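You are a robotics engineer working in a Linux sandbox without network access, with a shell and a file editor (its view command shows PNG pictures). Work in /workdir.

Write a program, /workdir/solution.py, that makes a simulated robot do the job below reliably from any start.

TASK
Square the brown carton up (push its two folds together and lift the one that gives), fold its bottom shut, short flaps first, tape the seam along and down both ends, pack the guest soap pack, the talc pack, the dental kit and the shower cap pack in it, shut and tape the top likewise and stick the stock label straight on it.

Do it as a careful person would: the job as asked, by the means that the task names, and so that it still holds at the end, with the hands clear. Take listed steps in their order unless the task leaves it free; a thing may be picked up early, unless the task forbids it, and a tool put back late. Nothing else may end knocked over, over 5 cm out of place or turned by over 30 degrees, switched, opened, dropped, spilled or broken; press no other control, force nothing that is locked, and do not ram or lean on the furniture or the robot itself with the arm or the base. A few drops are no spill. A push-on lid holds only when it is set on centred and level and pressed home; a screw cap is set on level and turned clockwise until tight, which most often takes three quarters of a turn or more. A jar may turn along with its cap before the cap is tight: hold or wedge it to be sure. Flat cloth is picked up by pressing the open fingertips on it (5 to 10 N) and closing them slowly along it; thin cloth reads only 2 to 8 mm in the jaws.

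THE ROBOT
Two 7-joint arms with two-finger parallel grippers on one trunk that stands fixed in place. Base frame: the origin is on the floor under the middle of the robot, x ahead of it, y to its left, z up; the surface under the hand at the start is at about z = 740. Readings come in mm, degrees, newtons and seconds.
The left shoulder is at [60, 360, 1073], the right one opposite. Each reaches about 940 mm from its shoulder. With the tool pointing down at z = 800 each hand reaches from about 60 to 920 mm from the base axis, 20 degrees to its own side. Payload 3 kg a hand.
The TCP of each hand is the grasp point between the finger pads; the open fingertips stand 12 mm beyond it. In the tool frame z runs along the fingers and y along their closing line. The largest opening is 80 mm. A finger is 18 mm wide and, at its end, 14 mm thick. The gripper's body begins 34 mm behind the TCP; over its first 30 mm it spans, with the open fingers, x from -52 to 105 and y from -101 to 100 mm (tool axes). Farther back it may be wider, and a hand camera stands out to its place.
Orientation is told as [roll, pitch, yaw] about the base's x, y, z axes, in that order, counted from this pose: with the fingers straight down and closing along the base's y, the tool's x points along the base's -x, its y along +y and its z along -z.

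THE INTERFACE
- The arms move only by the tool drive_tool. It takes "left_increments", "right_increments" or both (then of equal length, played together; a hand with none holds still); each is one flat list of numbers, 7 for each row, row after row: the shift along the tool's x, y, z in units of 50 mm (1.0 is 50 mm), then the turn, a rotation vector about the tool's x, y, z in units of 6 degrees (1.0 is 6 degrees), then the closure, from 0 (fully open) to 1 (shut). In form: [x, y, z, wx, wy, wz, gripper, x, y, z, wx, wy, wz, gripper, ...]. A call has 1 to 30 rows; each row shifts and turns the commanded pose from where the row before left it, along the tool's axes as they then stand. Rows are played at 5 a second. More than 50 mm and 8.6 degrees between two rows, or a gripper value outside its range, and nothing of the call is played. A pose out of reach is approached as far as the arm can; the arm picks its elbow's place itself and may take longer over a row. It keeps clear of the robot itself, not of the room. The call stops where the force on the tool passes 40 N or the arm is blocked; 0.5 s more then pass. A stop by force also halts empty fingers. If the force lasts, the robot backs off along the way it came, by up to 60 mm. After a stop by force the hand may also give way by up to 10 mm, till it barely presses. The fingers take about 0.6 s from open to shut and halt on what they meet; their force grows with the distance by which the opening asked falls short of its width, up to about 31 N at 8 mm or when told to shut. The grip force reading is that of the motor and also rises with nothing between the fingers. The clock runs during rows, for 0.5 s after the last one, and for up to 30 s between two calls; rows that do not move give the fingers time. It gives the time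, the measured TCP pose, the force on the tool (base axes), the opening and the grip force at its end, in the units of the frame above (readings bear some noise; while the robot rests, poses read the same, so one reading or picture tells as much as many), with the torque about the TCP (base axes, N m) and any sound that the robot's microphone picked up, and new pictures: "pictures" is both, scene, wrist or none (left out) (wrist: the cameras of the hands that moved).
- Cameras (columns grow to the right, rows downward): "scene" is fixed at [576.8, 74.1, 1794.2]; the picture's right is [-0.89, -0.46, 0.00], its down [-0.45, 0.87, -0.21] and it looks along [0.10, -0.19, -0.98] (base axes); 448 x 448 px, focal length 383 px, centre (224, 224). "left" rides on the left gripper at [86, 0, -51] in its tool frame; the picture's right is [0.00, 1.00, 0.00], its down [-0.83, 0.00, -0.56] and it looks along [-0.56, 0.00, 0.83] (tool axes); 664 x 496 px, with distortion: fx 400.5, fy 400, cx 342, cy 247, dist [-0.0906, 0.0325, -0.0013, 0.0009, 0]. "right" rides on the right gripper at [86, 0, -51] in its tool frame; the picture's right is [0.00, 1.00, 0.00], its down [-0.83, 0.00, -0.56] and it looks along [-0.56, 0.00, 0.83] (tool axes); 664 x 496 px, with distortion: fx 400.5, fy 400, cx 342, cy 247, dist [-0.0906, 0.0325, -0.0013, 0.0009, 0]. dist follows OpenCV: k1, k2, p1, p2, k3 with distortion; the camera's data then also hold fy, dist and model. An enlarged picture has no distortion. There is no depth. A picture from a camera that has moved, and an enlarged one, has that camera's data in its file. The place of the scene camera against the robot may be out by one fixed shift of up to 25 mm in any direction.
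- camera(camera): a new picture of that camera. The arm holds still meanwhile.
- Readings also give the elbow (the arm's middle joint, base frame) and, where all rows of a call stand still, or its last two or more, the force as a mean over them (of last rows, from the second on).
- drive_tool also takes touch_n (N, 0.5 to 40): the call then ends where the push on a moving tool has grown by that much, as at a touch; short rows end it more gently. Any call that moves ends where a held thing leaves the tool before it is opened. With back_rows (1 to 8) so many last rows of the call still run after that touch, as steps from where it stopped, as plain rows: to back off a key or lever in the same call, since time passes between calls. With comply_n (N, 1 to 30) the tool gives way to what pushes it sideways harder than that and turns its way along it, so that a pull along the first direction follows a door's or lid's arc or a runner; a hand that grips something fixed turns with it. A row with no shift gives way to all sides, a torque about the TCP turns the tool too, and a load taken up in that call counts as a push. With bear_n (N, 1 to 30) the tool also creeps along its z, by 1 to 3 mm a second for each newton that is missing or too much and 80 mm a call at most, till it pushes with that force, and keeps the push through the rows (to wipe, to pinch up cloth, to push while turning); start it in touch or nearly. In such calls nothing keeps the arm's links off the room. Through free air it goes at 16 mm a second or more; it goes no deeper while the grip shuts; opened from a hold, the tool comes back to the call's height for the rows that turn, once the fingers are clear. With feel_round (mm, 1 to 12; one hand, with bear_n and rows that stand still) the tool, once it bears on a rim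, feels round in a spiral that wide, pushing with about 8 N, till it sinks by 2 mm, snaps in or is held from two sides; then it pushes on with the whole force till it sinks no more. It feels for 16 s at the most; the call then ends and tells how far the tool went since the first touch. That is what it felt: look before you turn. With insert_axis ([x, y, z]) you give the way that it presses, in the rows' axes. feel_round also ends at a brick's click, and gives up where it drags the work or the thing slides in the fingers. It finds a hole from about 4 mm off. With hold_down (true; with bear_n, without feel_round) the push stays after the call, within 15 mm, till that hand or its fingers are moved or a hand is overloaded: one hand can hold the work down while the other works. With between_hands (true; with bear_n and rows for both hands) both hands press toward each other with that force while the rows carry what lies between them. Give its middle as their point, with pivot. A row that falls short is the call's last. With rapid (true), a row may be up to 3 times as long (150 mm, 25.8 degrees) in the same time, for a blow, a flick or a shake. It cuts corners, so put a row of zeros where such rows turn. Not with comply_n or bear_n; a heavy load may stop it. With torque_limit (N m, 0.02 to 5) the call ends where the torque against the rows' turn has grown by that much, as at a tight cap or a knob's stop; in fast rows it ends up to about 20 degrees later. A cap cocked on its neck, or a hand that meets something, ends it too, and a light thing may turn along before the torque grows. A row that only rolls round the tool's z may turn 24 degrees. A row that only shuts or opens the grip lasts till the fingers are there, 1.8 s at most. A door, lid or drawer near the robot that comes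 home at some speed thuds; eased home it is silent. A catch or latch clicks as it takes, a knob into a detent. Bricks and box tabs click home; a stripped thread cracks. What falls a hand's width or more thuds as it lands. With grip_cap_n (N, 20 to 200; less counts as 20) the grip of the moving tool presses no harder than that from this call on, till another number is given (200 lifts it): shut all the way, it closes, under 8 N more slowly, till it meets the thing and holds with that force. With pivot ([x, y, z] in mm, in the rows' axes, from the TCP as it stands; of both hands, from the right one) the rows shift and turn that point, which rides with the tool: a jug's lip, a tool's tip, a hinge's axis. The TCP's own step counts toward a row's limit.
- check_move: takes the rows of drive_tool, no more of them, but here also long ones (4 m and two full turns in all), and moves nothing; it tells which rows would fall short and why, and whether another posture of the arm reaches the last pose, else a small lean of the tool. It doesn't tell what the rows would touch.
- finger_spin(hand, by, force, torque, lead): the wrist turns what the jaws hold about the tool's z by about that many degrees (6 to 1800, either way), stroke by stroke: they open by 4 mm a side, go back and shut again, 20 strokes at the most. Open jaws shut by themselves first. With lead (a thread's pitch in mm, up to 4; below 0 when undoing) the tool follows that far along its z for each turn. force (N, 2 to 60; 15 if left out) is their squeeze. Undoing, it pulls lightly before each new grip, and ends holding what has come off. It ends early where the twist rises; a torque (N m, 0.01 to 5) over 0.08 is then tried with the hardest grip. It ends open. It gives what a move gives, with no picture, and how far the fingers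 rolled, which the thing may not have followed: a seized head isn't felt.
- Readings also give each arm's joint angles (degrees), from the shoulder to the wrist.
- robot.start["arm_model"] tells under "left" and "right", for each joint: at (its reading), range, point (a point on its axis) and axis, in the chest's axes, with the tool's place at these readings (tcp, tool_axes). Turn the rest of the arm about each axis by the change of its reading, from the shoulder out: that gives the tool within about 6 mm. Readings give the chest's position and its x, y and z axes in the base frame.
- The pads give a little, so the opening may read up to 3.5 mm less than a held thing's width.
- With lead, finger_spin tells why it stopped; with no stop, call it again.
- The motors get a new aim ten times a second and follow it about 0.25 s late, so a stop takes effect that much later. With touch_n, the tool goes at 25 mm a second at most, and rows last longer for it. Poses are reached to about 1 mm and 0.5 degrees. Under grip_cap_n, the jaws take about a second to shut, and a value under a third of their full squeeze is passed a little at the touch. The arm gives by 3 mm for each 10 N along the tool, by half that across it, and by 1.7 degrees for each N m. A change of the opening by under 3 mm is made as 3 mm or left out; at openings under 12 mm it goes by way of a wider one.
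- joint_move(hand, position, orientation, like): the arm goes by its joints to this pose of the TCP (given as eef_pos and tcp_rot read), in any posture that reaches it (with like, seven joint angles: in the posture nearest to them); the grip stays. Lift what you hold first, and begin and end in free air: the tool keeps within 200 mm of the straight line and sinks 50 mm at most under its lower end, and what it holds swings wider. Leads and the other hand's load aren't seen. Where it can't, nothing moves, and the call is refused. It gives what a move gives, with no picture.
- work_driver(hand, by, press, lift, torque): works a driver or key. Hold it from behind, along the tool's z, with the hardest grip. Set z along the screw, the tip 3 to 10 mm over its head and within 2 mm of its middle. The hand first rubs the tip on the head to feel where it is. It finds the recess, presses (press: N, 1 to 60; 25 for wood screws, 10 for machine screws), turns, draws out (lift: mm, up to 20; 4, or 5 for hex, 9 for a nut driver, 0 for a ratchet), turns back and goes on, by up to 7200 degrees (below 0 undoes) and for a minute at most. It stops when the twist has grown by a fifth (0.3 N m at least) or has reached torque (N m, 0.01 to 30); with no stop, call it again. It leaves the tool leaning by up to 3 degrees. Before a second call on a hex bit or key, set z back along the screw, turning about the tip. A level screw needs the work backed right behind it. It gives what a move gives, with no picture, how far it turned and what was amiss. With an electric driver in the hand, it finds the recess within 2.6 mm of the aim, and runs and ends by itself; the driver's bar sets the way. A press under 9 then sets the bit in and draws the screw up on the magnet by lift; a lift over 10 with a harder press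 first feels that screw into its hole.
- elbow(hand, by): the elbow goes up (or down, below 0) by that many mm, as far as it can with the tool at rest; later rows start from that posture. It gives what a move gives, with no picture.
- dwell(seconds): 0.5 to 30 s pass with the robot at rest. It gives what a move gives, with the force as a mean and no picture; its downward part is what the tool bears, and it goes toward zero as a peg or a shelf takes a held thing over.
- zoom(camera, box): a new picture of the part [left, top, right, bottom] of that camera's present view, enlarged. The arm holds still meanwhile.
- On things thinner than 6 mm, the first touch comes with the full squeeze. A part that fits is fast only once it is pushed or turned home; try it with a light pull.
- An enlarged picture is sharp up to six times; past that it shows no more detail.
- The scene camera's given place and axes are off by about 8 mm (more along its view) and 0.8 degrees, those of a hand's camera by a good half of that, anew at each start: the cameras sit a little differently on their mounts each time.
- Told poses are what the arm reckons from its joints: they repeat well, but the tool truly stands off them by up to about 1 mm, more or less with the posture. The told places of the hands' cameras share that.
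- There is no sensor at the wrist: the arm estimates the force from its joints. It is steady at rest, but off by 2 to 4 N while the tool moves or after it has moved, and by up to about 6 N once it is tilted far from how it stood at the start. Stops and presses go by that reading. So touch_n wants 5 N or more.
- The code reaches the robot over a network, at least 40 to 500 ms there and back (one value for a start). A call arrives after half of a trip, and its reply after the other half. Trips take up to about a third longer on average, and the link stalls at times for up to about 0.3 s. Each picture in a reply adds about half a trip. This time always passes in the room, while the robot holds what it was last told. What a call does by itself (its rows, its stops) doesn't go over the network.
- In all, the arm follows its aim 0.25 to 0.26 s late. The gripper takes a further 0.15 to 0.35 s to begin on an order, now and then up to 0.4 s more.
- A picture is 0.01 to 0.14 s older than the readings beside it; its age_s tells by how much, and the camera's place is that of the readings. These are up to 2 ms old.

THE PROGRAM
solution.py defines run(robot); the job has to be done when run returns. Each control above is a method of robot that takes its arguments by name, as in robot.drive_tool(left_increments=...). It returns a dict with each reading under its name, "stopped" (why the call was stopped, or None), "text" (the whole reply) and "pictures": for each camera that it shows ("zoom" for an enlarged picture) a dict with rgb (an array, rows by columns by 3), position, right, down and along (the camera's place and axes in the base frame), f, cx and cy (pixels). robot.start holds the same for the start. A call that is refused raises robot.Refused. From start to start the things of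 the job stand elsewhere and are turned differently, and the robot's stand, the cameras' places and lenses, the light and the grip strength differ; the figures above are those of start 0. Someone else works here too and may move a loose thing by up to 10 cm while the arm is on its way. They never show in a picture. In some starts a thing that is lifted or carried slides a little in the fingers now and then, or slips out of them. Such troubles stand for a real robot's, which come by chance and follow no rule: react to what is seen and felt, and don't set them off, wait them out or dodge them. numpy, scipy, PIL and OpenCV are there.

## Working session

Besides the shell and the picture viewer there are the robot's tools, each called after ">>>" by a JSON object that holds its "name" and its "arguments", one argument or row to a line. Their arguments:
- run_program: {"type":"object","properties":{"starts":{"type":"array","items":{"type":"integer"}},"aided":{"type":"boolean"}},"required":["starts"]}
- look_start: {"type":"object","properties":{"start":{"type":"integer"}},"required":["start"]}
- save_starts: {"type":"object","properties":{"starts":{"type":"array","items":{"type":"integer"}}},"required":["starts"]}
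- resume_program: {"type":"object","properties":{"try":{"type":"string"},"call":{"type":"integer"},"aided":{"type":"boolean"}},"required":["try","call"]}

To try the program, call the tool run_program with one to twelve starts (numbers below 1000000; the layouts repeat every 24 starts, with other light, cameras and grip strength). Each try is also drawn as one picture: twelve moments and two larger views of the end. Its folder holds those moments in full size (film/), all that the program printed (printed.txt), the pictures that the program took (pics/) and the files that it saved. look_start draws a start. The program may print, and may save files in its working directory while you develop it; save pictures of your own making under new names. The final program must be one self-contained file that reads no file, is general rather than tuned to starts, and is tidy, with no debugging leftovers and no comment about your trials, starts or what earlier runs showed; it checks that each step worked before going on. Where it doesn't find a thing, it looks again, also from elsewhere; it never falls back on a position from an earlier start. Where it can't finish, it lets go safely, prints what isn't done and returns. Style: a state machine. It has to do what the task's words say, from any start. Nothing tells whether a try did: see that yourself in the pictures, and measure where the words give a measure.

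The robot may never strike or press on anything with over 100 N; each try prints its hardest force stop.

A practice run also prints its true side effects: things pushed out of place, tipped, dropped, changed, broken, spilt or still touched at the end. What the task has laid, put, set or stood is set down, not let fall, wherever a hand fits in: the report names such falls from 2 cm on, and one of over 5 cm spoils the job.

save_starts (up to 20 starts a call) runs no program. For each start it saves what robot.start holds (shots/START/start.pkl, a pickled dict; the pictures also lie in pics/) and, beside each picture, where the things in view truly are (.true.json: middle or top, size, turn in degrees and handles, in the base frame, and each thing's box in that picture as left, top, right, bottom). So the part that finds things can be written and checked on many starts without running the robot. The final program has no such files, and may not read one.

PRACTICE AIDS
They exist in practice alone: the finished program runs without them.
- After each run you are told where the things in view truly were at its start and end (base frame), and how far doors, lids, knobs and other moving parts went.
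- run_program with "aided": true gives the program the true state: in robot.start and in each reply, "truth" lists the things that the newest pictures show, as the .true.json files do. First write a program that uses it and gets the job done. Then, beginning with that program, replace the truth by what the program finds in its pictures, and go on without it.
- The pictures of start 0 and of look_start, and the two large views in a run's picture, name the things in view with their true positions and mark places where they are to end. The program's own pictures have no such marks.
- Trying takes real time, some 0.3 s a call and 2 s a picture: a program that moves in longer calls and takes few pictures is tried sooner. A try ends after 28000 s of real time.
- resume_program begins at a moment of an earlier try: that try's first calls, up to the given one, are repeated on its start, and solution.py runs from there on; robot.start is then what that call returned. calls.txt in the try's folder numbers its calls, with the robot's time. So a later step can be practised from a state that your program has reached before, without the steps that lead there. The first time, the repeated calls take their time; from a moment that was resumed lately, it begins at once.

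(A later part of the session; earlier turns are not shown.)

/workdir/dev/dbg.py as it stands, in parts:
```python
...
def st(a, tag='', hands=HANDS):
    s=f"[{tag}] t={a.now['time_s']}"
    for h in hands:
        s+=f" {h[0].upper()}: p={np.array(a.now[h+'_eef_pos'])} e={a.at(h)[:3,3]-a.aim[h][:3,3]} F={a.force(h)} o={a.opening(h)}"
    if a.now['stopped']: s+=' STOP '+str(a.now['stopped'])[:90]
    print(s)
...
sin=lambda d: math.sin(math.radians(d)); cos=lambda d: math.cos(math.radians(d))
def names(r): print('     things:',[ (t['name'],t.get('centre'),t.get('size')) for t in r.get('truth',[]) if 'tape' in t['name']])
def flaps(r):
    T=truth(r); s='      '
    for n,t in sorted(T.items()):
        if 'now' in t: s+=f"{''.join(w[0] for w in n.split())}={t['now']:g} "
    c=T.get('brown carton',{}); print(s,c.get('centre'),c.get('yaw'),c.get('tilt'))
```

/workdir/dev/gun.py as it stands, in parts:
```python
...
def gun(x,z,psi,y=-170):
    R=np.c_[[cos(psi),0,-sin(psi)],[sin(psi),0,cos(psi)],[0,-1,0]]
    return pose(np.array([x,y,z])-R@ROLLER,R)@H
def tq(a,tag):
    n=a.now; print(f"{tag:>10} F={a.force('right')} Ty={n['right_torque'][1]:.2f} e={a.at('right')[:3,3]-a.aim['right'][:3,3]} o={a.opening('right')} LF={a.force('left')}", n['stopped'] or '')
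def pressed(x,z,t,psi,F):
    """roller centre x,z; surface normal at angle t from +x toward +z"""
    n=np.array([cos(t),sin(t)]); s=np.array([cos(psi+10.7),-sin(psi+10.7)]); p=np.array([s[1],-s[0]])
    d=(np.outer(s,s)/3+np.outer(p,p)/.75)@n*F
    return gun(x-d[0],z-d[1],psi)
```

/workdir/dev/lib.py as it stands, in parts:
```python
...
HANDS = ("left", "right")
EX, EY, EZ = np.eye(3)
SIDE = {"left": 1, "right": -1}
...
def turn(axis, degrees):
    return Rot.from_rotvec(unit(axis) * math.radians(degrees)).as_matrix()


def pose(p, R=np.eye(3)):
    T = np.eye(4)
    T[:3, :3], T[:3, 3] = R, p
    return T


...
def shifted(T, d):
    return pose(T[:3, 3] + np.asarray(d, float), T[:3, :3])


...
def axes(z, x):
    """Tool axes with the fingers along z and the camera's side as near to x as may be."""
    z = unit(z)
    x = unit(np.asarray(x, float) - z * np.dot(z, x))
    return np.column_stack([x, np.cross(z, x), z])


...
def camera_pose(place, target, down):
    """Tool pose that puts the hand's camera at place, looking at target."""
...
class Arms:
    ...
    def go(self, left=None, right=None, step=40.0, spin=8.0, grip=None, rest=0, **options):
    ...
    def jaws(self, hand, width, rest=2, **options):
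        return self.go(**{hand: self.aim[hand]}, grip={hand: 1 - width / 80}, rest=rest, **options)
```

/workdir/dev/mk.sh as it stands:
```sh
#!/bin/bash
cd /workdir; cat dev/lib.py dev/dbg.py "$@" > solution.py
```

```bash
cd /workdir; cat dev/dbg.py dev/gun.py; for e in e17 e19 e20; do echo "#### $e"; cat dev/$e.py; done
```

```text
np.set_printoptions(precision=1, suppress=True, linewidth=200)
def st(a, tag='', hands=HANDS):
    s=f"[{tag}] t={a.now['time_s']}"
    for h in hands:
        s+=f" {h[0].upper()}: p={np.array(a.now[h+'_eef_pos'])} e={a.at(h)[:3,3]-a.aim[h][:3,3]} F={a.force(h)} o={a.opening(h)}"
    if a.now['stopped']: s+=' STOP '+str(a.now['stopped'])[:90]
    print(s)
def truth(r): return {t['name'].replace('brown carton ',''):t for t in r.get('truth',[])}
def cst(r):
    T=truth(r); s='   '
    for n,t in T.items():
        if 'now' in t: s+=f"{''.join(w[:2] for w in n.split())}={t['now']:g} "
    if 'brown carton' in T:
        t=T['brown carton']; s+=f"C={t['centre']} yaw={t['yaw']} tilt={t['tilt']}"
    print(s)
_play=Arms.play
def _p(self,paths,pictures=None,**o):
    want={h:p[-1][0] for h,p in paths.items()}
    r=_play(self,paths,pictures,**o)
    extra=[l for l in r['text'].split('\n') if not l.startswith(('time_s','left_','right_','chest','left joints','right joints','stopped in row','stops so far'))]
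    if extra: print('     TEXT',' / '.join(extra)[:300])
    for h in want:
        d,g=gap(want[h],self.at(h))
        if h+' hand out of reach' in r['text']: print('     SHORT',h,round(d),round(g),r[h+'_joint angles'])
    return r
Arms.play=_p
def wall(r):
    T=truth(r); t=T.get('left wall') or T.get('right wall') or {}
    c=T.get('brown carton',{})
    print('      wall',t.get('now'),'back',T.get('back wall',{}).get('now'),c.get('centre'),c.get('yaw'),c.get('tilt'))
sin=lambda d: math.sin(math.radians(d)); cos=lambda d: math.cos(math.radians(d))
def names(r): print('     things:',[ (t['name'],t.get('centre'),t.get('size')) for t in r.get('truth',[]) if 'tape' in t['name']])
def flaps(r):
    T=truth(r); s='      '
    for n,t in sorted(T.items()):
        if 'now' in t: s+=f"{''.join(w[0] for w in n.split())}={t['now']:g} "
    c=T.get('brown carton',{}); print(s,c.get('centre'),c.get('yaw'),c.get('tilt'))
ROLLER=np.array([141,-50,0.])
H=pose([-32,-17.5,2],DOWN)
def gun(x,z,psi,y=-170):
    R=np.c_[[cos(psi),0,-sin(psi)],[sin(psi),0,cos(psi)],[0,-1,0]]
    return pose(np.array([x,y,z])-R@ROLLER,R)@H
def tq(a,tag):
    n=a.now; print(f"{tag:>10} F={a.force('right')} Ty={n['right_torque'][1]:.2f} e={a.at('right')[:3,3]-a.aim['right'][:3,3]} o={a.opening('right')} LF={a.force('left')}", n['stopped'] or '')
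def pressed(x,z,t,psi,F):
    """roller centre x,z; surface normal at angle t from +x toward +z"""
    n=np.array([cos(t),sin(t)]); s=np.array([cos(psi+10.7),-sin(psi+10.7)]); p=np.array([s[1],-s[0]])
    d=(np.outer(s,s)/3+np.outer(p,p)/.75)@n*F
    return gun(x-d[0],z-d[1],psi)
#### e17
ROLLER=np.array([141,-50,0.])
H=pose([-32,-17.5,2],DOWN)
def gun(x,z,psi,y=-170):
    R=np.c_[[cos(psi),0,-sin(psi)],[sin(psi),0,cos(psi)],[0,-1,0]]
    return pose(np.array([x,y,z])-R@ROLLER,R)@H
def tq(a,tag):
    n=a.now; print(f"{tag:>10} F={a.force('right')} Ty={n['right_torque'][1]:.2f} e={a.at('right')[:3,3]-a.aim['right'][:3,3]} o={a.opening('right')} LF={a.force('left')}", n['stopped'] or '')
def run(robot):
    a=Arms(robot)
    a.aim['left'][2,3]-=4.4
    a.go(left=shifted(a.aim['left'],[0,0,-3]),step=3)
    G=pose([701,-497,769],turn(EZ,4))
    a.go(right=shifted(G@H,[0,0,200]),grip={'right':.3})
    a.go(right=G@H,step=25,rest=2)
    a.jaws('right',0); st(a,'grasp')
    a.go(right=shifted(G@H,[0,0,280]),step=25)
    a.go(right=[gun(790,1000,90,-330),gun(770,960,90),gun(740,868,90)],step=30,rest=3); tq(a,'near')
    for x in (725,722,720):
        a.go(right=gun(x,868,90),step=4,rest=3); tq(a,f'x {x}')
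    for z in (880,895,910,920):
        a.go(right=gun(720,z,90),step=5,rest=3); tq(a,f'z {z}')
    for t in (30,60,90):
        a.go(right=gun(711+10*cos(t),921+11*sin(t),90-t/9),step=3,rest=3); tq(a,f'round {t}')
    for x in (700,670,630):
        a.go(right=gun(x,929,80),step=6,rest=3); tq(a,f'top {x}')
    R=axes([0,-sin(45),-cos(45)],EY)
    side=lambda z: pose(np.array([620,-170+55,z])-R@[0,0,4],R)
    a.go(left=[shifted(a.aim['left'],[-10,0,40]),shifted(a.aim['left'],[-10,150,80]),shifted(side(960),[0,40,20]),side(945)],grip={'left':0},pictures='scene'); flaps(a.now); tq(a,'left off')
    a.go(left=side(926),step=5,rest=2,pictures='scene'); flaps(a.now); tq(a,'left on')
    for x,z,p in ((580,930,70),(530,930,55),(490,930,42)):
        a.go(right=gun(x,z,p),step=6,rest=3); tq(a,f'top {x}')
    for t in (30,60,90):
        a.go(right=gun(487-10*sin(t),921+10*cos(t),38),step=3,rest=3); tq(a,f'round {t}')
    for z in (905,885,865):
        a.go(right=gun(477,z,36),step=5,rest=3); tq(a,f'z {z}')
    r=robot.camera(camera='scene'); flaps(r); names(r)
#### e19
def run(robot):
    a=Arms(robot)
    a.grip['right']=1
    a.aim['right']=gun(740,868,90)
    for psi in (90,105,120,135):
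        a.go(right=gun(740,868,psi),rest=2); tq(a,f'psi {psi}')
        for x in (724,722,720,718,716,714):
            a.go(right=[gun(x,868,psi)],step=4,rest=2)
            r=a.go(right=[gun(x,890,psi)],step=4,rest=3); tq(a,f'x {x}')
            if 'heard' in r['text']: return
            if a.opening('right')>22.6: break
            a.go(right=[gun(735,890,psi),gun(735,868,psi)],step=10)
#### e20
def run(robot):
    a=Arms(robot)
    a.grip['right']=1; a.grip['left']=.5
    a.aim['right']=gun(718,890,90)
    a.go(right=[pressed(725.5,z,0,90,6) for z in (893,913)],step=5,rest=2); tq(a,'wall')
    for t0 in (0,30,60):
        a.go(right=[pressed(705+20.5*cos(t),913+20.5*sin(t),t,90-t/9,np.interp(t,[0,45,90],[6,7,11])) for t in t0+np.array([10,20,30])],step=4,rest=2); tq(a,f'round {t0+30}')
    a.go(right=pressed(630,933.5,90,80,11),step=8,rest=2); tq(a,'top')
    R=axes([0,-sin(45),-cos(45)],EY)
    side=lambda z: pose(np.array([620,-170+55,z])-R@[0,0,4],R)
    a.go(left=[shifted(a.aim['left'],[-10,0,40]),shifted(a.aim['left'],[-10,150,80]),shifted(side(960),[0,40,20]),side(945)],grip={'left':0})
    a.go(left=side(924),step=5,rest=2); tq(a,'left on')
    for x,p,F in ((580,65,9),(530,45,7),(493,30,7)):
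        a.go(right=pressed(x,933.5,90,p,F),step=8,spin=3,rest=2); tq(a,f'top {x}')
    for t0 in (90,120,150):
        a.go(right=[pressed(493+20.5*cos(t),913+20.5*sin(t),t,np.interp(t,[90,180],[30,10]),7) for t in t0+np.array([10,20,30])],step=4,rest=2); tq(a,f'round {t0+30}')
    for z in (900,880,862):
        a.go(right=pressed(472.5,z,180,10,7),step=5,rest=2); tq(a,f'z {z}')
    for p in (20,30,36,42,48,54):
        a.go(right=pressed(472.5-max(0,p-42)*.4,862,180,p,5),spin=2,rest=2); tq(a,f'psi {p}')
    a.go(right=gun(440,862,50),step=5,rest=2); tq(a,'away')
    a.go(right=gun(400,900,50),step=10,rest=2); tq(a,'away')
    a.go(left=shifted(a.aim['left'],[0,100,100]))
    a.go(left=camera_pose([400,60,1080],[520,-170,900],[0,0,-1]),pictures='wrist')
    a.go(left=camera_pose([790,-20,1120],[700,-170,900],[0,0,-1]),pictures='both'); flaps(a.now)
```

```bash
cd /workdir; ls runs; cat runs/029_start6/printed.txt | cut -c1-200; ls runs/029_start6 runs/029_start6/film; tail -22 runs/029_start6/calls.txt | cut -c1-150
```

```text
003_start0
004_start0
005_start0
006_start0
007_start8
008_start3
009_start3
010_start3
011_start3
012_start4
013_start6
014_start6
015_start6
016_start6
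017_start6
018_start6
019_start6
020_start6
021_start6
022_start6
023_start6
024_start6
025_start6
026_start6
027_start6
028_start6
029_start6
     TEXT heard: rip
      wall F=[ 2.4  0.2 -6.1] Ty=-0.52 e=[1.7 0.3 0.6] o=22.0 LF=[-4.  -0.  15.6] 
     TEXT heard: rip
  round 30 F=[ 2.3 -1.  -3.2] Ty=-0.35 e=[1.9 0.5 1.7] o=22.0 LF=[-3.3 -0.7 15.3] 
  round 60 F=[ 1.7 -0.2 -2.6] Ty=-0.26 e=[1.6 0.1 1.6] o=22.0 LF=[-3.  -0.8 15.3] 
  round 90 F=[1.3 0.1 1.9] Ty=-0.06 e=[1.4 0.5 2.6] o=22.0 LF=[-2.8 -0.9 15.2] 
     TEXT heard: rip, rip
       top F=[0.8 0.3 3.3] Ty=0.14 e=[1.  1.4 3.1] o=22.0 LF=[-2.6 -1.1 15.1] 
   left on F=[-1.3 -0.6  3.1] Ty=0.05 e=[0.1 0.9 2.9] o=22.0 LF=[-4.3 -1.1 29. ] 
     TEXT heard: rip, rip
   top 580 F=[-0.1  0.9  2.6] Ty=-0.02 e=[0.1 1.4 2.4] o=22.0 LF=[-4.2 -1.1 29. ] 
     TEXT heard: rip
   top 530 F=[-0.5 -0.1 -0.1] Ty=-0.30 e=[0.4 1.5 2.1] o=22.0 LF=[-4.2 -1.1 29. ] 
     TEXT heard: rip
   top 493 F=[-1.6 -0.5 -0. ] Ty=-0.39 e=[0.3 1.7 2.1] o=22.0 LF=[-4.  -1.1 29. ] 
 round 120 F=[-2.9 -0.9  0.9] Ty=-0.19 e=[-0.1  1.8  2.5] o=22.0 LF=[-3.5 -1.2 29. ] 
 round 150 F=[-2.8 -0.3 -0.1] Ty=-0.09 e=[-0.1  1.9  2.4] o=22.0 LF=[-3.5 -1.2 29.1] 
 round 180 F=[-6.8  0.2  3.2] Ty=-0.50 e=[-0.9  2.3  3.1] o=22.0 LF=[-3.2 -1.1 28.8] 
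     z 900 F=[-12.3   0.7   5.9] Ty=-0.74 e=[-2.7  2.5  3.2] o=23.5 LF=[-2.4 -1.3 28.4] 
     z 880 F=[-17.2  -0.5   7.9] Ty=-1.34 e=[-3.5  2.2  3.9] o=25.5 LF=[ 1.  -0.9 26.9] 
     z 862 F=[-20.1  -2.6  10.5] Ty=-2.10 e=[-3.8  1.7  4.7] o=27.2 LF=[ 4.1  0.2 26.1] 
    psi 20 F=[-3.4 -0.9  4.4] Ty=-1.53 e=[1.8 1.5 4.6] o=29.2 LF=[ 3.8 -0.6 26.7] 
    psi 30 F=[-2.  -0.3  6.3] Ty=-1.59 e=[1.2 2.4 4.5] o=30.0 LF=[ 3.9 -0.8 26.6] 
    psi 36 F=[-4.  -0.7  7.2] Ty=-1.73 e=[1.1 1.9 5. ] o=30.5 LF=[ 3.9 -0.8 26.6] 
    psi 42 F=[-3.6 -1.4  8.2] Ty=-2.00 e=[1.8 1.8 5.3] o=31.2 LF=[ 3.8 -0.7 26.6] 
    psi 48 F=[-3.9 -0.3 10.4] Ty=-1.86 e=[1.8 1.5 6. ] o=32.5 LF=[ 3.8 -0.6 26.5] 
    psi 54 F=[-4.9 -0.8 12.8] Ty=-2.26 e=[2.1 1.3 6.8] o=33.8 LF=[ 3.9 -0.2 26.4] 
      away F=[ 0.5 -0.7  7.7] Ty=-1.65 e=[3.  1.7 5.5] o=34.0 LF=[ 3.6 -1.1 26.7] 
     TEXT heard: snap
      away F=[-0.6  0.2 -4.7] Ty=0.37 e=[3.6 1.6 1.7] o=22.0 LF=[ 3.3 -1.6 26.7] 
     TEXT left hand out of reach, approached as far as the arm can: row 10 (row 10: the arm is stretched; short by 30.0 mm and 5.0 degrees)
     SHORT left 32 6 [9.6, 72.6, 19.6, 29.8, 50.6, 92.4, 77.8]
      bbf=90.6 bw=90.2 fbf=91 ftf=1.4 lbf=100.3 ltf=0 lw=89.8 rbf=99.8  [599.0, -80.0, 866.0] -178.0 90
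runs/029_start6:
calls.txt
film
film.png
pics
printed.txt
solution.py

runs/029_start6/film:
00_219s.png
01_232s.png
02_232s.png
03_244s.png
04_257s.png
05_273s.png
06_273s.png
07_289s.png
08_305s.png
09_323s.png
10_323s.png
11_323s.png
108 267.2 s drive_tool
109 269.3 s drive_tool
110 273.0 s drive_tool
111 276.9 s drive_tool
112 280.0 s drive_tool
113 282.9 s drive_tool
114 285.8 s drive_tool
115 288.7 s drive_tool
116 290.4 s drive_tool
117 292.3 s drive_tool
118 294.2 s drive_tool
119 296.3 s drive_tool
120 298.4 s drive_tool
121 300.1 s drive_tool
122 301.8 s drive_tool
123 303.4 s drive_tool
124 305.1 s drive_tool
125 308.2 s drive_tool
126 310.7 s drive_tool
127 312.2 s drive_tool
128 319.5 s drive_tool
129 322.8 s drive_tool
```

View /workdir/runs/029_start6/film/07_289s.png

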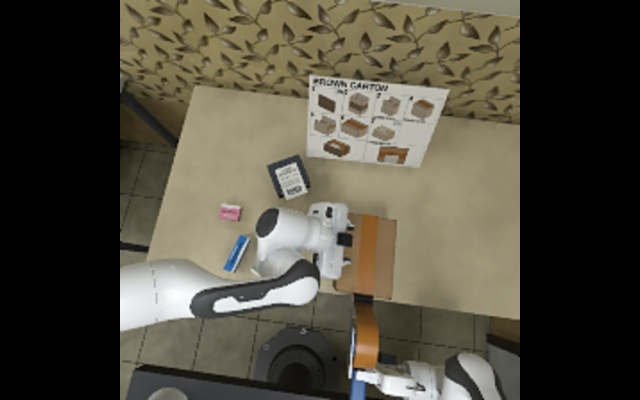

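View /workdir/runs/029_start6/film/08_305s.png

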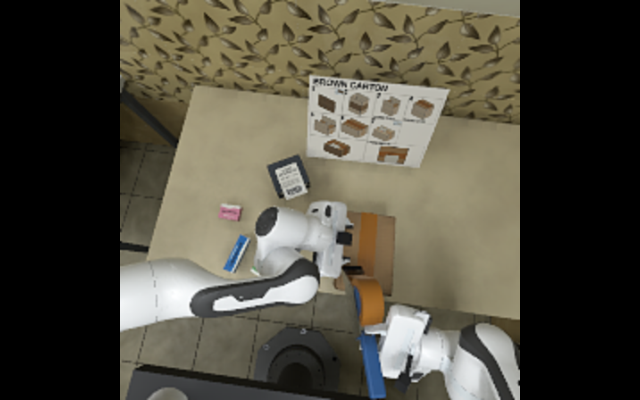

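```bash
cd /workdir; cat > dev/e21.py <<'E'
def run(robot):
    a=Arms(robot)
    a.grip['right']=1; a.grip['left']=0
    a.aim['right']=pressed(493,933.5,90,30,7)
    R=axes([0,-sin(45),-cos(45)],EY)
    a.aim['left']=pose(np.array([620,-170+55,924])-R@[0,0,4],R)
    a.go(left=shifted(a.aim['left'],[0,0,2]))
    for x,z,p in ((480,925,30),(471,915,25),(470,902,20)):
        a.go(right=gun(x,z,p),step=4,spin=3,rest=2); tq(a,f'{x} {z}')
    for z in (900,880,862):
        a.go(right=pressed(472.5,z,180,20,7),step=5,rest=2); tq(a,f'z {z}')
    for p in (30,36,42,48,54,60):
        a.go(right=pressed(472.5-max(0,p-51)*.4,862,180,p,5),spin=2,rest=2); tq(a,f'psi {p}')
    a.go(right=gun(455,862,60),step=5,rest=2); tq(a,'away')
    a.go(right=gun(440,862,60),step=5,rest=2); tq(a,'away')
    a.go(right=gun(400,900,60),step=10,rest=2); tq(a,'away')
    a.go(left=shifted(a.aim['left'],[0,100,100]))
    a.go(right=gun(400,950,60,-350),step=30)
    a.go(left=camera_pose([330,0,1050],[490,-170,880],[0,0,-1]),pictures='both'); flaps(a.now)
E
dev/mk.sh dev/gun.py dev/e21.py
```

```text
(no output)
```

>>> {"name": "resume_program", "arguments": {
  "try": "029_start6",
  "call": 112,
  "aided": true
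}}

```text
start 6: the program ran to its end; ended at 319 s after 19 calls; force stops 0; side effects: gc gun is still touched; picture: runs/030_start6/film.png
truly, at the start (base frame, mm): brown carton middle [594.0, -94.0, 742.0], turned -78.0 degrees; guest soap pack middle [638.0, 109.0, 756.0], turned 29.0 degrees; brown carton inside top [551.0, -104.0, 818.0], turned -78.0 degrees; talc pack middle [518.0, 127.0, 757.0], turned -121.0 degrees; dental kit middle [556.0, 240.0, 754.0], turned -16.0 degrees; shower cap pack middle [693.0, 293.0, 754.0], turned 89.0 degrees; stock label middle [818.0, 93.0, 815.0], turned -61.0 degrees; brown carton back bottom flap middle [538.0, -259.0, 751.0], turned to 0.0 degrees (shut 90.0, open 0.0); brown carton back wall middle [625.0, -241.0, 751.0], turned to 178.0 degrees (shut 90.0, open 0.0); brown carton front bottom flap middle [508.0, -113.0, 742.0], turned to 0.0 degrees (shut 90.0, open 0.0); brown carton left bottom flap middle [504.0, -78.0, 748.0], turned to 0.0 degrees (shut 90.0, open 0.0); brown carton left wall middle [587.0, -60.0, 748.0], turned to 2.0 degrees (shut 90.0, open 0.0); brown carton back top flap middle [712.0, -223.0, 751.0], turned to 0.0 degrees (shut 90.0, open 0.0); brown carton front top flap middle [681.0, -76.0, 742.0], turned to 0.0 degrees (shut 90.0, open 0.0); brown carton left top flap middle [670.0, -43.0, 748.0], turned to 0.0 degrees (shut 90.0, open 0.0); blue tape gun middle [701.0, -497.0, 769.0], turned 4.0 degrees
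truly, at the end (base frame, mm): brown carton middle [600.0, -83.0, 866.0], turned -179.0 degrees; guest soap pack middle [641.0, 117.0, 756.0], turned 21.0 degrees; brown carton inside top [602.0, -160.0, 911.0], turned -179.0 degrees; talc pack middle [512.0, 132.0, 757.0], turned -113.0 degrees; dental kit middle [556.0, 240.0, 754.0], turned -16.0 degrees; shower cap pack middle [693.0, 293.0, 754.0], turned 89.0 degrees; stock label middle [818.0, 93.0, 815.0], turned -61.0 degrees; blue tape gun middle [374.0, -349.0, 1097.0], turned -2.0 degrees; brown carton right bottom flap middle [526.0, -163.0, 907.0], turned to 99.6 degrees (shut 90.0, open 0.0); brown carton right wall middle [489.0, -163.0, 866.0], turned to 88.4 degrees (shut 90.0, open 0.0); brown carton front bottom flap middle [601.0, -121.0, 917.0], turned to 90.7 degrees (shut 90.0, open 0.0); brown carton right top flap middle [489.0, -163.0, 782.0], turned to -0.0 degrees (shut 90.0, open 0.0); brown carton back bottom flap middle [599.0, -199.0, 917.0], turned to 90.5 degrees (shut 90.0, open 0.0); brown carton front top flap middle [601.0, -84.0, 778.0], turned to 1.4 degrees (shut 90.0, open 0.0); brown carton left bottom flap middle [675.0, -157.0, 906.0], turned to 100.3 degrees (shut 90.0, open 0.0); brown carton back wall middle [600.0, -237.0, 866.0], turned to 91.6 degrees (shut 90.0, open 0.0)
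truly, parts that move: brown carton back bottom flap turns from 90 (shut) to 0 (open) degrees: 0 at the start, 0 to 90.7 on the way, 90.5 at the end; brown carton back wall turns from 90 (shut) to 0 (open) degrees: 178 at the start, 91.6 to 178 on the way, 91.6 at the end; brown carton front bottom flap turns from 90 (shut) to 0 (open) degrees: 0 at the start, 0 to 90.7 on the way, 90.7 at the end; brown carton left bottom flap turns from 90 (shut) to 0 (open) degrees: 0 at the start, 0 to 100.3 on the way, 100.3 at the end; brown carton left wall turns from 90 (shut) to 0 (open) degrees: 2 at the start, 2 to 88.4 on the way, 88.4 at the end; brown carton back top flap turns from 90 (shut) to 0 (open) degrees: 0 at the start, 0 to 0 on the way, 0 at the end; brown carton front top flap turns from 90 (shut) to 0 (open) degrees: 0 at the start, 0 to 1.4 on the way, 1.4 at the end; brown carton left top flap turns from 90 (shut) to 0 (open) degrees: 0 at the start, 0 to 0 on the way, 0 at the end
   480 925 F=[-4.4 -0.1 -0.7] Ty=0.22 e=[-1.2  2.2  1.4] o=22.0 LF=[-3.5 -1.3 25.2] 
   471 915 F=[-0.8 -0.5 -4.2] Ty=0.42 e=[0.9 2.2 1.7] o=22.0 LF=[-3.9 -1.  25.5] 
   470 902 F=[-1.1  0.  -3.8] Ty=0.26 e=[0.5 1.6 1.9] o=22.0 LF=[-3.8 -1.1 25.5] 
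     TEXT heard: rip
     z 900 F=[-8.6 -0.4 -3.9] Ty=0.79 e=[-1.9  2.3  1.2] o=22.0 LF=[-1.3 -2.  24.3] 
     TEXT heard: rip
     z 880 F=[-8.4  0.4 -3.2] Ty=0.78 e=[-1.6  2.   1.5] o=22.0 LF=[-1.4 -1.7 24.3] 
     TEXT heard: rip
     z 862 F=[-5.7  0.1 -4.2] Ty=0.69 e=[-1.7  1.9  1.1] o=22.0 LF=[-1.6 -1.6 24.4] 
    psi 30 F=[-5.7  0.1 -5.5] Ty=0.75 e=[-1.1  2.2  1.4] o=22.0 LF=[-1.5 -1.5 24.4] 
    psi 36 F=[-6.7  0.2 -4.5] Ty=0.81 e=[-1.2  2.4  1.5] o=22.0 LF=[-1.4 -1.5 24.4] 
    psi 42 F=[-6.5 -0.3 -5.1] Ty=0.75 e=[-1.1  1.7  1.6] o=22.0 LF=[-1.3 -1.6 24.4] 
     TEXT heard: snap
    psi 48 F=[-6.7  0.2 -5.5] Ty=0.81 e=[-1.1  1.9  1.3] o=22.0 LF=[-1.2 -1.7 24.4] 
    psi 54 F=[-7.2  0.6 -4.5] Ty=0.70 e=[-0.9  1.8  2. ] o=22.2 LF=[-1.  -1.9 24.3] 
    psi 60 F=[-11.5   0.5   2. ] Ty=0.79 e=[-2.3  2.5  3.3] o=22.5 LF=[-0.5 -1.9 23.9] 
      away F=[-0.6 -0.2 -5.1] Ty=0.24 e=[0.4 2.2 1.4] o=22.0 LF=[-1.3 -1.4 24.5] 
      away F=[-1.7 -0.1 -5.8] Ty=0.29 e=[0.6 1.6 1.6] o=22.0 LF=[-1.2 -1.4 24.5] 
      away F=[-1.2  0.  -5. ] Ty=0.38 e=[0.3 1.5 1.5] o=22.0 LF=[-1.3 -1.4 24.5] 
     TEXT left hand out of reach, approached as far as the arm can: row 17 (row 17: joint 2, 5 at its end (1 is at the shoulder); short by 13.0 mm and 8.0 degrees)
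     SHORT left 73 46 [-56.5, 98.6, 80.0, 146.6, -163.4, 41.4, -70.2]
      bbf=90.5 bw=91.6 fbf=90.7 ftf=1.4 lbf=100.3 rbf=99.6 rtf=-0 rw=88.4  [600.0, -83.0, 866.0] -179.0 90
```

```bash
cd /workdir; python3 dev/last.py 030_start6 3 3; cat dev/last.py; cat dev/vis.py
```

```text
# usage: last.py run n cols [crop l t r b scale for scene]
from vis import *
import glob,sys
run=sorted(glob.glob(f'/workdir/runs/{sys.argv[1]}*'))[-1]; n=int(sys.argv[2]); cols=int(sys.argv[3])
fs=sorted(glob.glob(run+'/pics/*.png'),key=lambda f:(int(f.split('/')[-1].split('_')[0]),f))[-n:]
ims=[]
for f in fs:
    c=load(f); im=c['rgb']
    if 'scene' in f:
        if len(sys.argv)>4:
            l,t,r,b=map(int,sys.argv[4:8]); im=im[t:b,l:r]
        s=496/im.shape[0]; im=cv2.resize(im,None,fx=s,fy=s,interpolation=cv2.INTER_CUBIC)
    else:
        g=im.astype(float); g=g/np.percentile(g.reshape(-1,3),97,axis=0)*230; im=g.clip(0,255).astype(np.uint8)
    im=np.ascontiguousarray(im); cv2.putText(im,f.split('/')[-1][:-4],(3,12),0,.45,(255,255,0)); ims.append(im)
save(tile(ims,cols),'/workdir/dev/m1.png')
import json, numpy as np, cv2, sys
from PIL import Image
def load(path):
    path=path.replace('.png','')
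    d=json.load(open(path+'.json')); d['rgb']=np.array(Image.open(path+'.png').convert('RGB'))
    return d
def project(c,P):
    P=np.asarray(P,float)-np.array(c['position'])
    x,y,z=P@np.array(c['right']),P@np.array(c['down']),P@np.array(c['along'])
    x,y=x/z,y/z
    if c.get('dist') is not None:
        k1,k2,p1,p2,k3=c['dist']; r=x*x+y*y; g=1+r*(k1+r*(k2+r*k3))
        x,y=x*g+2*p1*x*y+p2*(r+2*x*x), y*g+p1*(r+2*y*y)+2*p2*x*y
    return np.stack([c['f']*x+c['cx'],c.get('fy',c['f'])*y+c['cy']],-1)
def rect(c,o,u,v,ur,vr,s=3,grid=10):
    us=np.arange(ur[0]*s,ur[1]*s)/s; vs=np.arange(vr[1]*s,vr[0]*s,-1)/s
    U,V=np.meshgrid(us,vs)
    P=np.array(o)+U[...,None]*np.array(u)+V[...,None]*np.array(v)
    q=(project(c,P)-0.5).astype(np.float32)
    im=cv2.remap(c['rgb'],q[...,0],q[...,1],cv2.INTER_CUBIC)
    ov=im.copy()
    for a in range(int(np.ceil(ur[0]/grid))*grid,ur[1],grid):
        x=int((a-ur[0])*s); cv2.line(ov,(x,0),(x,im.shape[0]),(0,255,255) if a%(5*grid) else (255,0,0),1)
    for a in range(int(np.ceil(vr[0]/grid))*grid,vr[1],grid):
        y=int((vr[1]-a)*s); cv2.line(ov,(0,y),(im.shape[1],y),(0,255,255) if a%(5*grid) else (255,0,0),1)
    im=cv2.addWeighted(im,.75,ov,.25,0)
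    for a in range(int(np.ceil(ur[0]/grid/2))*grid*2,ur[1],grid*2): cv2.putText(im,str(a),(int((a-ur[0])*s)-8,10),0,.35,(255,255,0))
    for a in range(int(np.ceil(vr[0]/grid/2))*grid*2,vr[1],grid*2): cv2.putText(im,str(a),(0,int((vr[1]-a)*s)+4),0,.35,(255,255,0))
    return im
def tile(ims,cols):
    h=max(i.shape[0] for i in ims); w=max(i.shape[1] for i in ims)
    rows=(len(ims)+cols-1)//cols; M=np.zeros((rows*h,cols*w,3),np.uint8)
    for k,i in enumerate(ims): M[k//cols*h:k//cols*h+i.shape[0],k%cols*w:k%cols*w+i.shape[1]]=i
    return M
def save(im,p): Image.fromarray(im).save(p)
```

View /workdir/runs/030_start6/film.png

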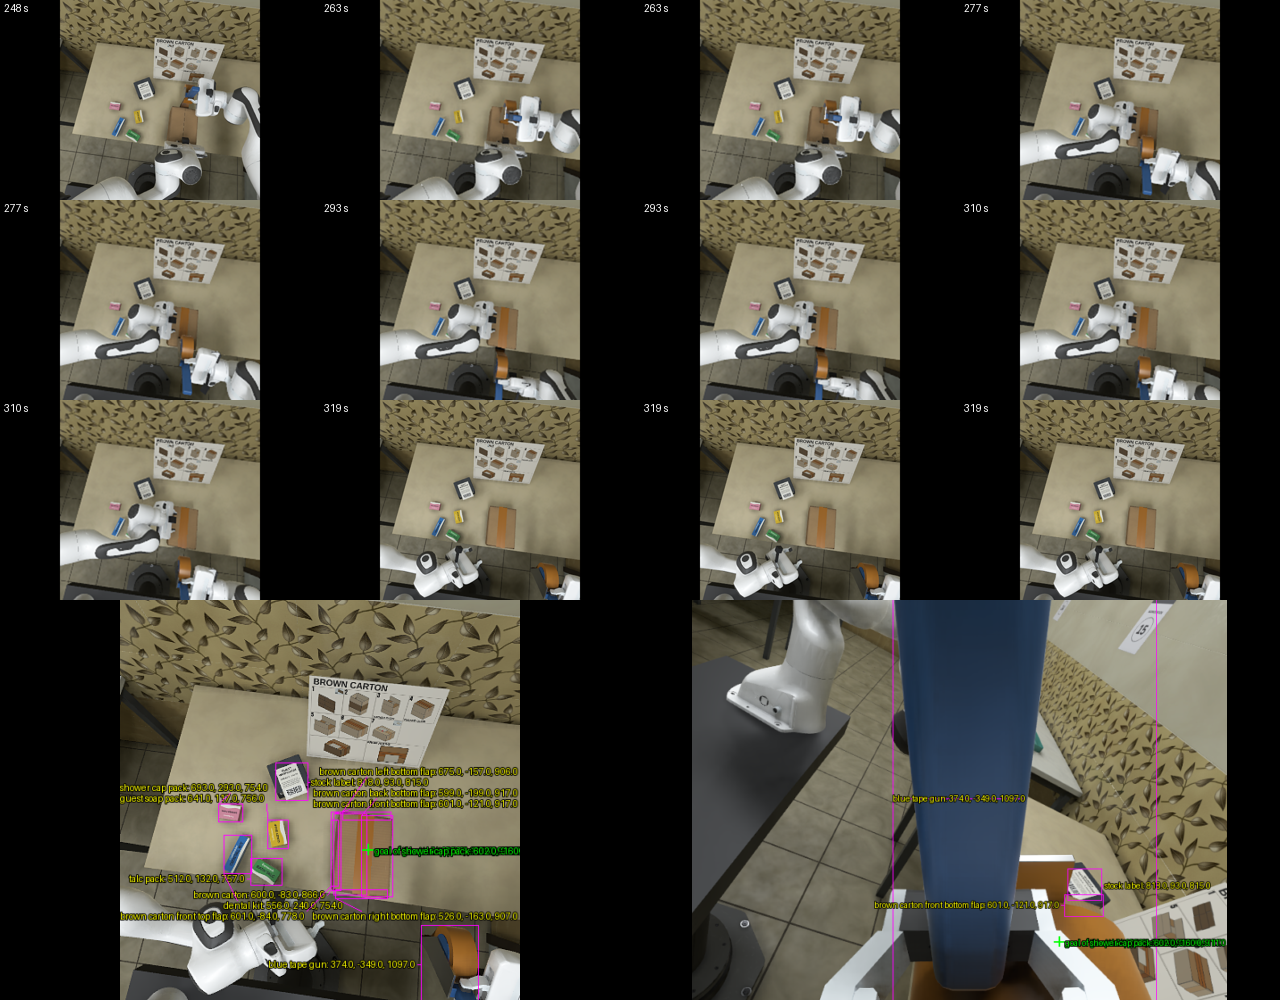

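View /workdir/dev/m1.png

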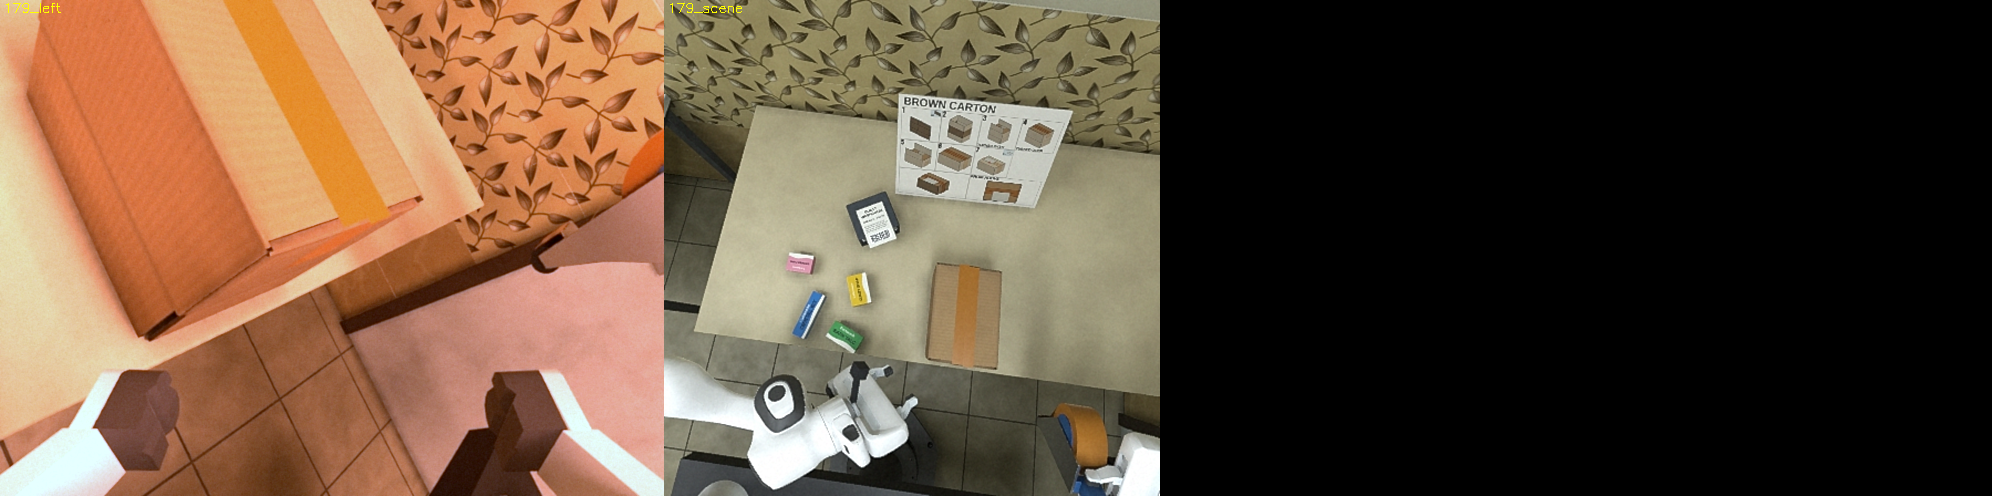

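```bash
cd /workdir; cat dev/e10.py; cat dev/e13.py dev/e14.py dev/e15.py; cat > dev/e22.py <<'E'
def run(robot):
    a=Arms(robot)
    a.grip['right']=1; a.grip['left']=0
    a.aim['right']=gun(400,900,60)
    R=axes([0,-sin(45),-cos(45)],EY)
    a.aim['left']=pose(np.array([620,-170+55,926])-R@[0,0,4],R)
    a.go(left=[shifted(a.aim['left'],[0,0,40]),shifted(a.aim['left'],[0,200,100])])
    G=pose([701,-497,769],turn(EZ,4))
    a.go(right=[gun(420,1000,60,-330),shifted(G@H,[0,0,250])])
    a.go(right=[shifted(G@H,[0,0,30])])
    a.go(right=shifted(G@H,[0,0,0]),step=6,rest=2); st(a,'down')
    a.jaws('right',56); a.go(right=shifted(G@H,[0,0,250]),pictures='scene'); flaps(a.now); names(a.now)
    C=np.array([599,-170,859.])
    def hands(half,roll,lift=0):
        return {h:pose(C+[0,SIDE[h]*(half+12),lift],turn(EY,roll)@axes([0,-SIDE[h],0],-EZ)) for h in HANDS}
    g={h:1-60/80 for h in HANDS}
    a.go(**hands(140,90,150),grip=g); st(a,'side')
    a.go(**hands(140,0,100)); st(a,'side')
    a.go(**hands(110,0,0),step=20,rest=2); st(a,'near')
    for w in (84,80,77,75):
        a.go(**hands(w,0),step=6,rest=2); st(a,f'w {w}')
    a.go(**hands(75,0,90),step=15,rest=2,pictures='scene'); st(a,'up'); flaps(a.now)
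    for r in (60,120,180):
        a.go(**hands(75,r,90),spin=5,rest=2); st(a,f'roll {r}')
    a.go(**hands(75,180,-45),step=15,rest=2,pictures='scene'); st(a,'low'); flaps(a.now)
    for z in (-52,-56,-59):
        a.go(**hands(75,180,z),step=4,rest=2); st(a,f'z {z}')
    a.go(**hands(100,180,-57),step=8)
    a.go(**hands(140,180,100),pictures='scene'); flaps(a.now)
E
dev/mk.sh dev/gun.py dev/e22.py
```

```text
def run(robot):
    a=Arms(robot)
    u=turn(EZ,-89)@EX; v=np.cross(EZ,u); O=np.array([568,-98,819.])
    def pair(O,r,d):
        x=turn(u,-r)@EZ
        return dict(left=pose(O-u*(114+12+d),axes(u,x)),right=pose(O+u*(114+12+d),axes(-u,x)))
    a.go(left=shifted(a.aim['left'],[0,20,100]),right=shifted(a.aim['right'],[0,0,10]),grip={'left':.4,'right':.4})
    a.go(**pair(O+[0,0,120],0,30)); st(a,'above')
    a.go(**pair(O,0,10),rest=2,pictures='scene'); st(a,'beside'); flaps(a.now)
    for d in (0,-2,-4):
        a.go(**pair(O,0,d),step=4,rest=2); st(a,d)
    O2=np.array([580,-170,900.])
    a.go(**pair(O+[0,0,80],0,-4),step=15,rest=2,pictures='scene'); st(a,'lifted'); flaps(a.now)
    a.go(**pair(O2,90,-4),step=15,spin=6,rest=2,pictures='scene'); st(a,'turned'); flaps(a.now)
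    for z in (872,868,866):
        O2[2]=z; a.go(**pair(O2,90,-4),step=8,rest=2); st(a,z)
    a.go(**pair(O2,90,25),step=8,rest=2,pictures='scene'); st(a,'free'); flaps(a.now)
    a.go(**pair(O2+[0,0,220],90,60),pictures='scene'); st(a,'free'); flaps(a.now)
    for t in a.now['truth']:
        if 'flap' in t['name'] or 'wall' in t['name']: print(t['name'],t['centre'],t['pivot'])
def run(robot):
    a=Arms(robot)
    u=turn(EZ,-89)@EX; O=np.array([580,-170,913.])
    def hand(h,ang,rho,off=12):
        n=u if h=='left' else -u
        t=np.interp(ang,[135,165],[25,12])
        R=axes(n*sin(t)-EZ*cos(t),-np.cross(EZ,u))
        tip=np.array([0,47*np.sign(R[:,1]@n),8])
        p=O-110*n+rho*(n*sin(ang)+EZ*cos(ang))+off*(-n*cos(ang)+EZ*sin(ang))
        return pose(p-R@tip,R)
    rho=lambda t: np.interp(t,[0,60,90,135],[58,48,42,36])
    last=145
    for t in (155,162,170,178):
        a.go(**{h:[hand(h,s,rho(s)) for s in np.linspace(last,t,5)[1:]] for h in HANDS},step=10,rest=3,pictures='scene'); st(a,t); flaps(a.now); last=t
    a.go(**{h:[hand(h,s,rho(s)) for s in (160,140,120,100,80,60,40)] for h in HANDS},step=15,rest=3,pictures='scene'); st(a,'back'); flaps(a.now)
    a.go(**{h:shifted(a.aim[h],[0,SIDE[h]*60,100]) for h in HANDS},pictures='both'); flaps(a.now)
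def run(robot):
    a=Arms(robot)
    C=pose([580,-170,740],turn(EZ,-89)); C2=pose([600,-170,740],turn(EZ,-180))
    H=pose([0,77,236],axes(-EZ,EX))
    a.go(left=pose([560,200,1050],DOWN),right=shifted(C@H,[0,0,70]),grip={'right':.5})
    a.go(right=C@H,step=20); a.jaws('right',0); st(a,'pinched')
    a.go(right=[blend(C,C2,s)@H for s in np.linspace(0,1,13)[1:]],rest=2); st(a,'turned')
    a.jaws('right',40); a.go(right=shifted(a.aim['right'],[0,0,70]),pictures='scene'); flaps(a.now)
    O=np.array([600,-170,917.])
    def hand(h,ang,rho,off):
        n=-EY*SIDE[h]
        R=axes(-EZ,n)
        p=O-75*n+rho*(n*sin(ang)+EZ*cos(ang))+off*(-n*cos(ang)+EZ*sin(ang))
        return pose(p-R@[0,0,6],axes(-EZ,-n))
    a.go(**{h:hand(h,0,120,-20) for h in HANDS},grip={'left':.5,'right':.5}); st(a,'above')
    a.go(**{h:hand(h,0,60,-20) for h in HANDS},step=20); st(a,'in')
    last=0
    for t in (-20,-45,-70,-90,-110):
        a.go(**{h:[hand(h,s,60,-9) for s in np.linspace(last,t,5)[1:]] for h in HANDS},step=10,rest=3,pictures='scene'); st(a,t); flaps(a.now); last=t
        if a.now['stopped']: break
    a.go(**{h:[hand(h,s,60,-12) for s in np.linspace(last,0,8)[1:]] for h in HANDS},step=15,rest=3,pictures='scene'); st(a,'back'); flaps(a.now)
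def run(robot):
    a=Arms(robot)
    O=np.array([600,-170,917.])
    def hand(h,ang,rho,off):
        n=-EY*SIDE[h]; t=np.interp(ang,[-57,30],[40,40])
        R=axes(n*sin(t)-EZ*cos(t),-n-EZ*.5)
        p=O-75*n+rho*(n*sin(ang)+EZ*cos(ang))+off*(-n*cos(ang)+EZ*sin(ang))
        return pose(p-R@[0,0,4],R)
    a.go(**{h:[hand(h,0,130,80),hand(h,0,62,25)] for h in HANDS},grip={'left':.2,'right':.2}); st(a,'in')
    last=0
    for t in (45,88):
        a.go(**{h:[hand(h,s,np.interp(s,[0,80],[62,45]),14) for s in np.linspace(last,t,7)[1:]] for h in HANDS},step=12,rest=3,pictures='scene'); st(a,t); flaps(a.now); last=t
    def back(): a.go(**{h:[hand(h,s,50,14) for s in (70,50,30,10)] for h in HANDS},step=15,rest=2,pictures='scene'); st(a,'back'); flaps(a.now)
    back()
    a.go(**{h:[hand(h,s,45,14) for s in (30,50,70,88)] for h in HANDS},step=12,rest=2)
    robot.dwell(seconds=30); flaps(robot.camera(camera='scene'))
    back()
    a.go(**{h:shifted(a.aim[h],[0,SIDE[h]*150,80]) for h in HANDS})
    R=axes([sin(20),0,-cos(20)],-EX)
    hold=lambda z: pose(np.array([515,-170,z])-R@[0,0,9],R)
    a.go(left=hold(1010),grip={'left':.2})
    for z,g in ((960,.25),(940,.4),(930,.5),(924,.5),(920,.5)):
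        a.go(left=hold(z),grip={'left':g},step=8,rest=2,pictures='scene'); st(a,z,['left']); flaps(a.now)
```

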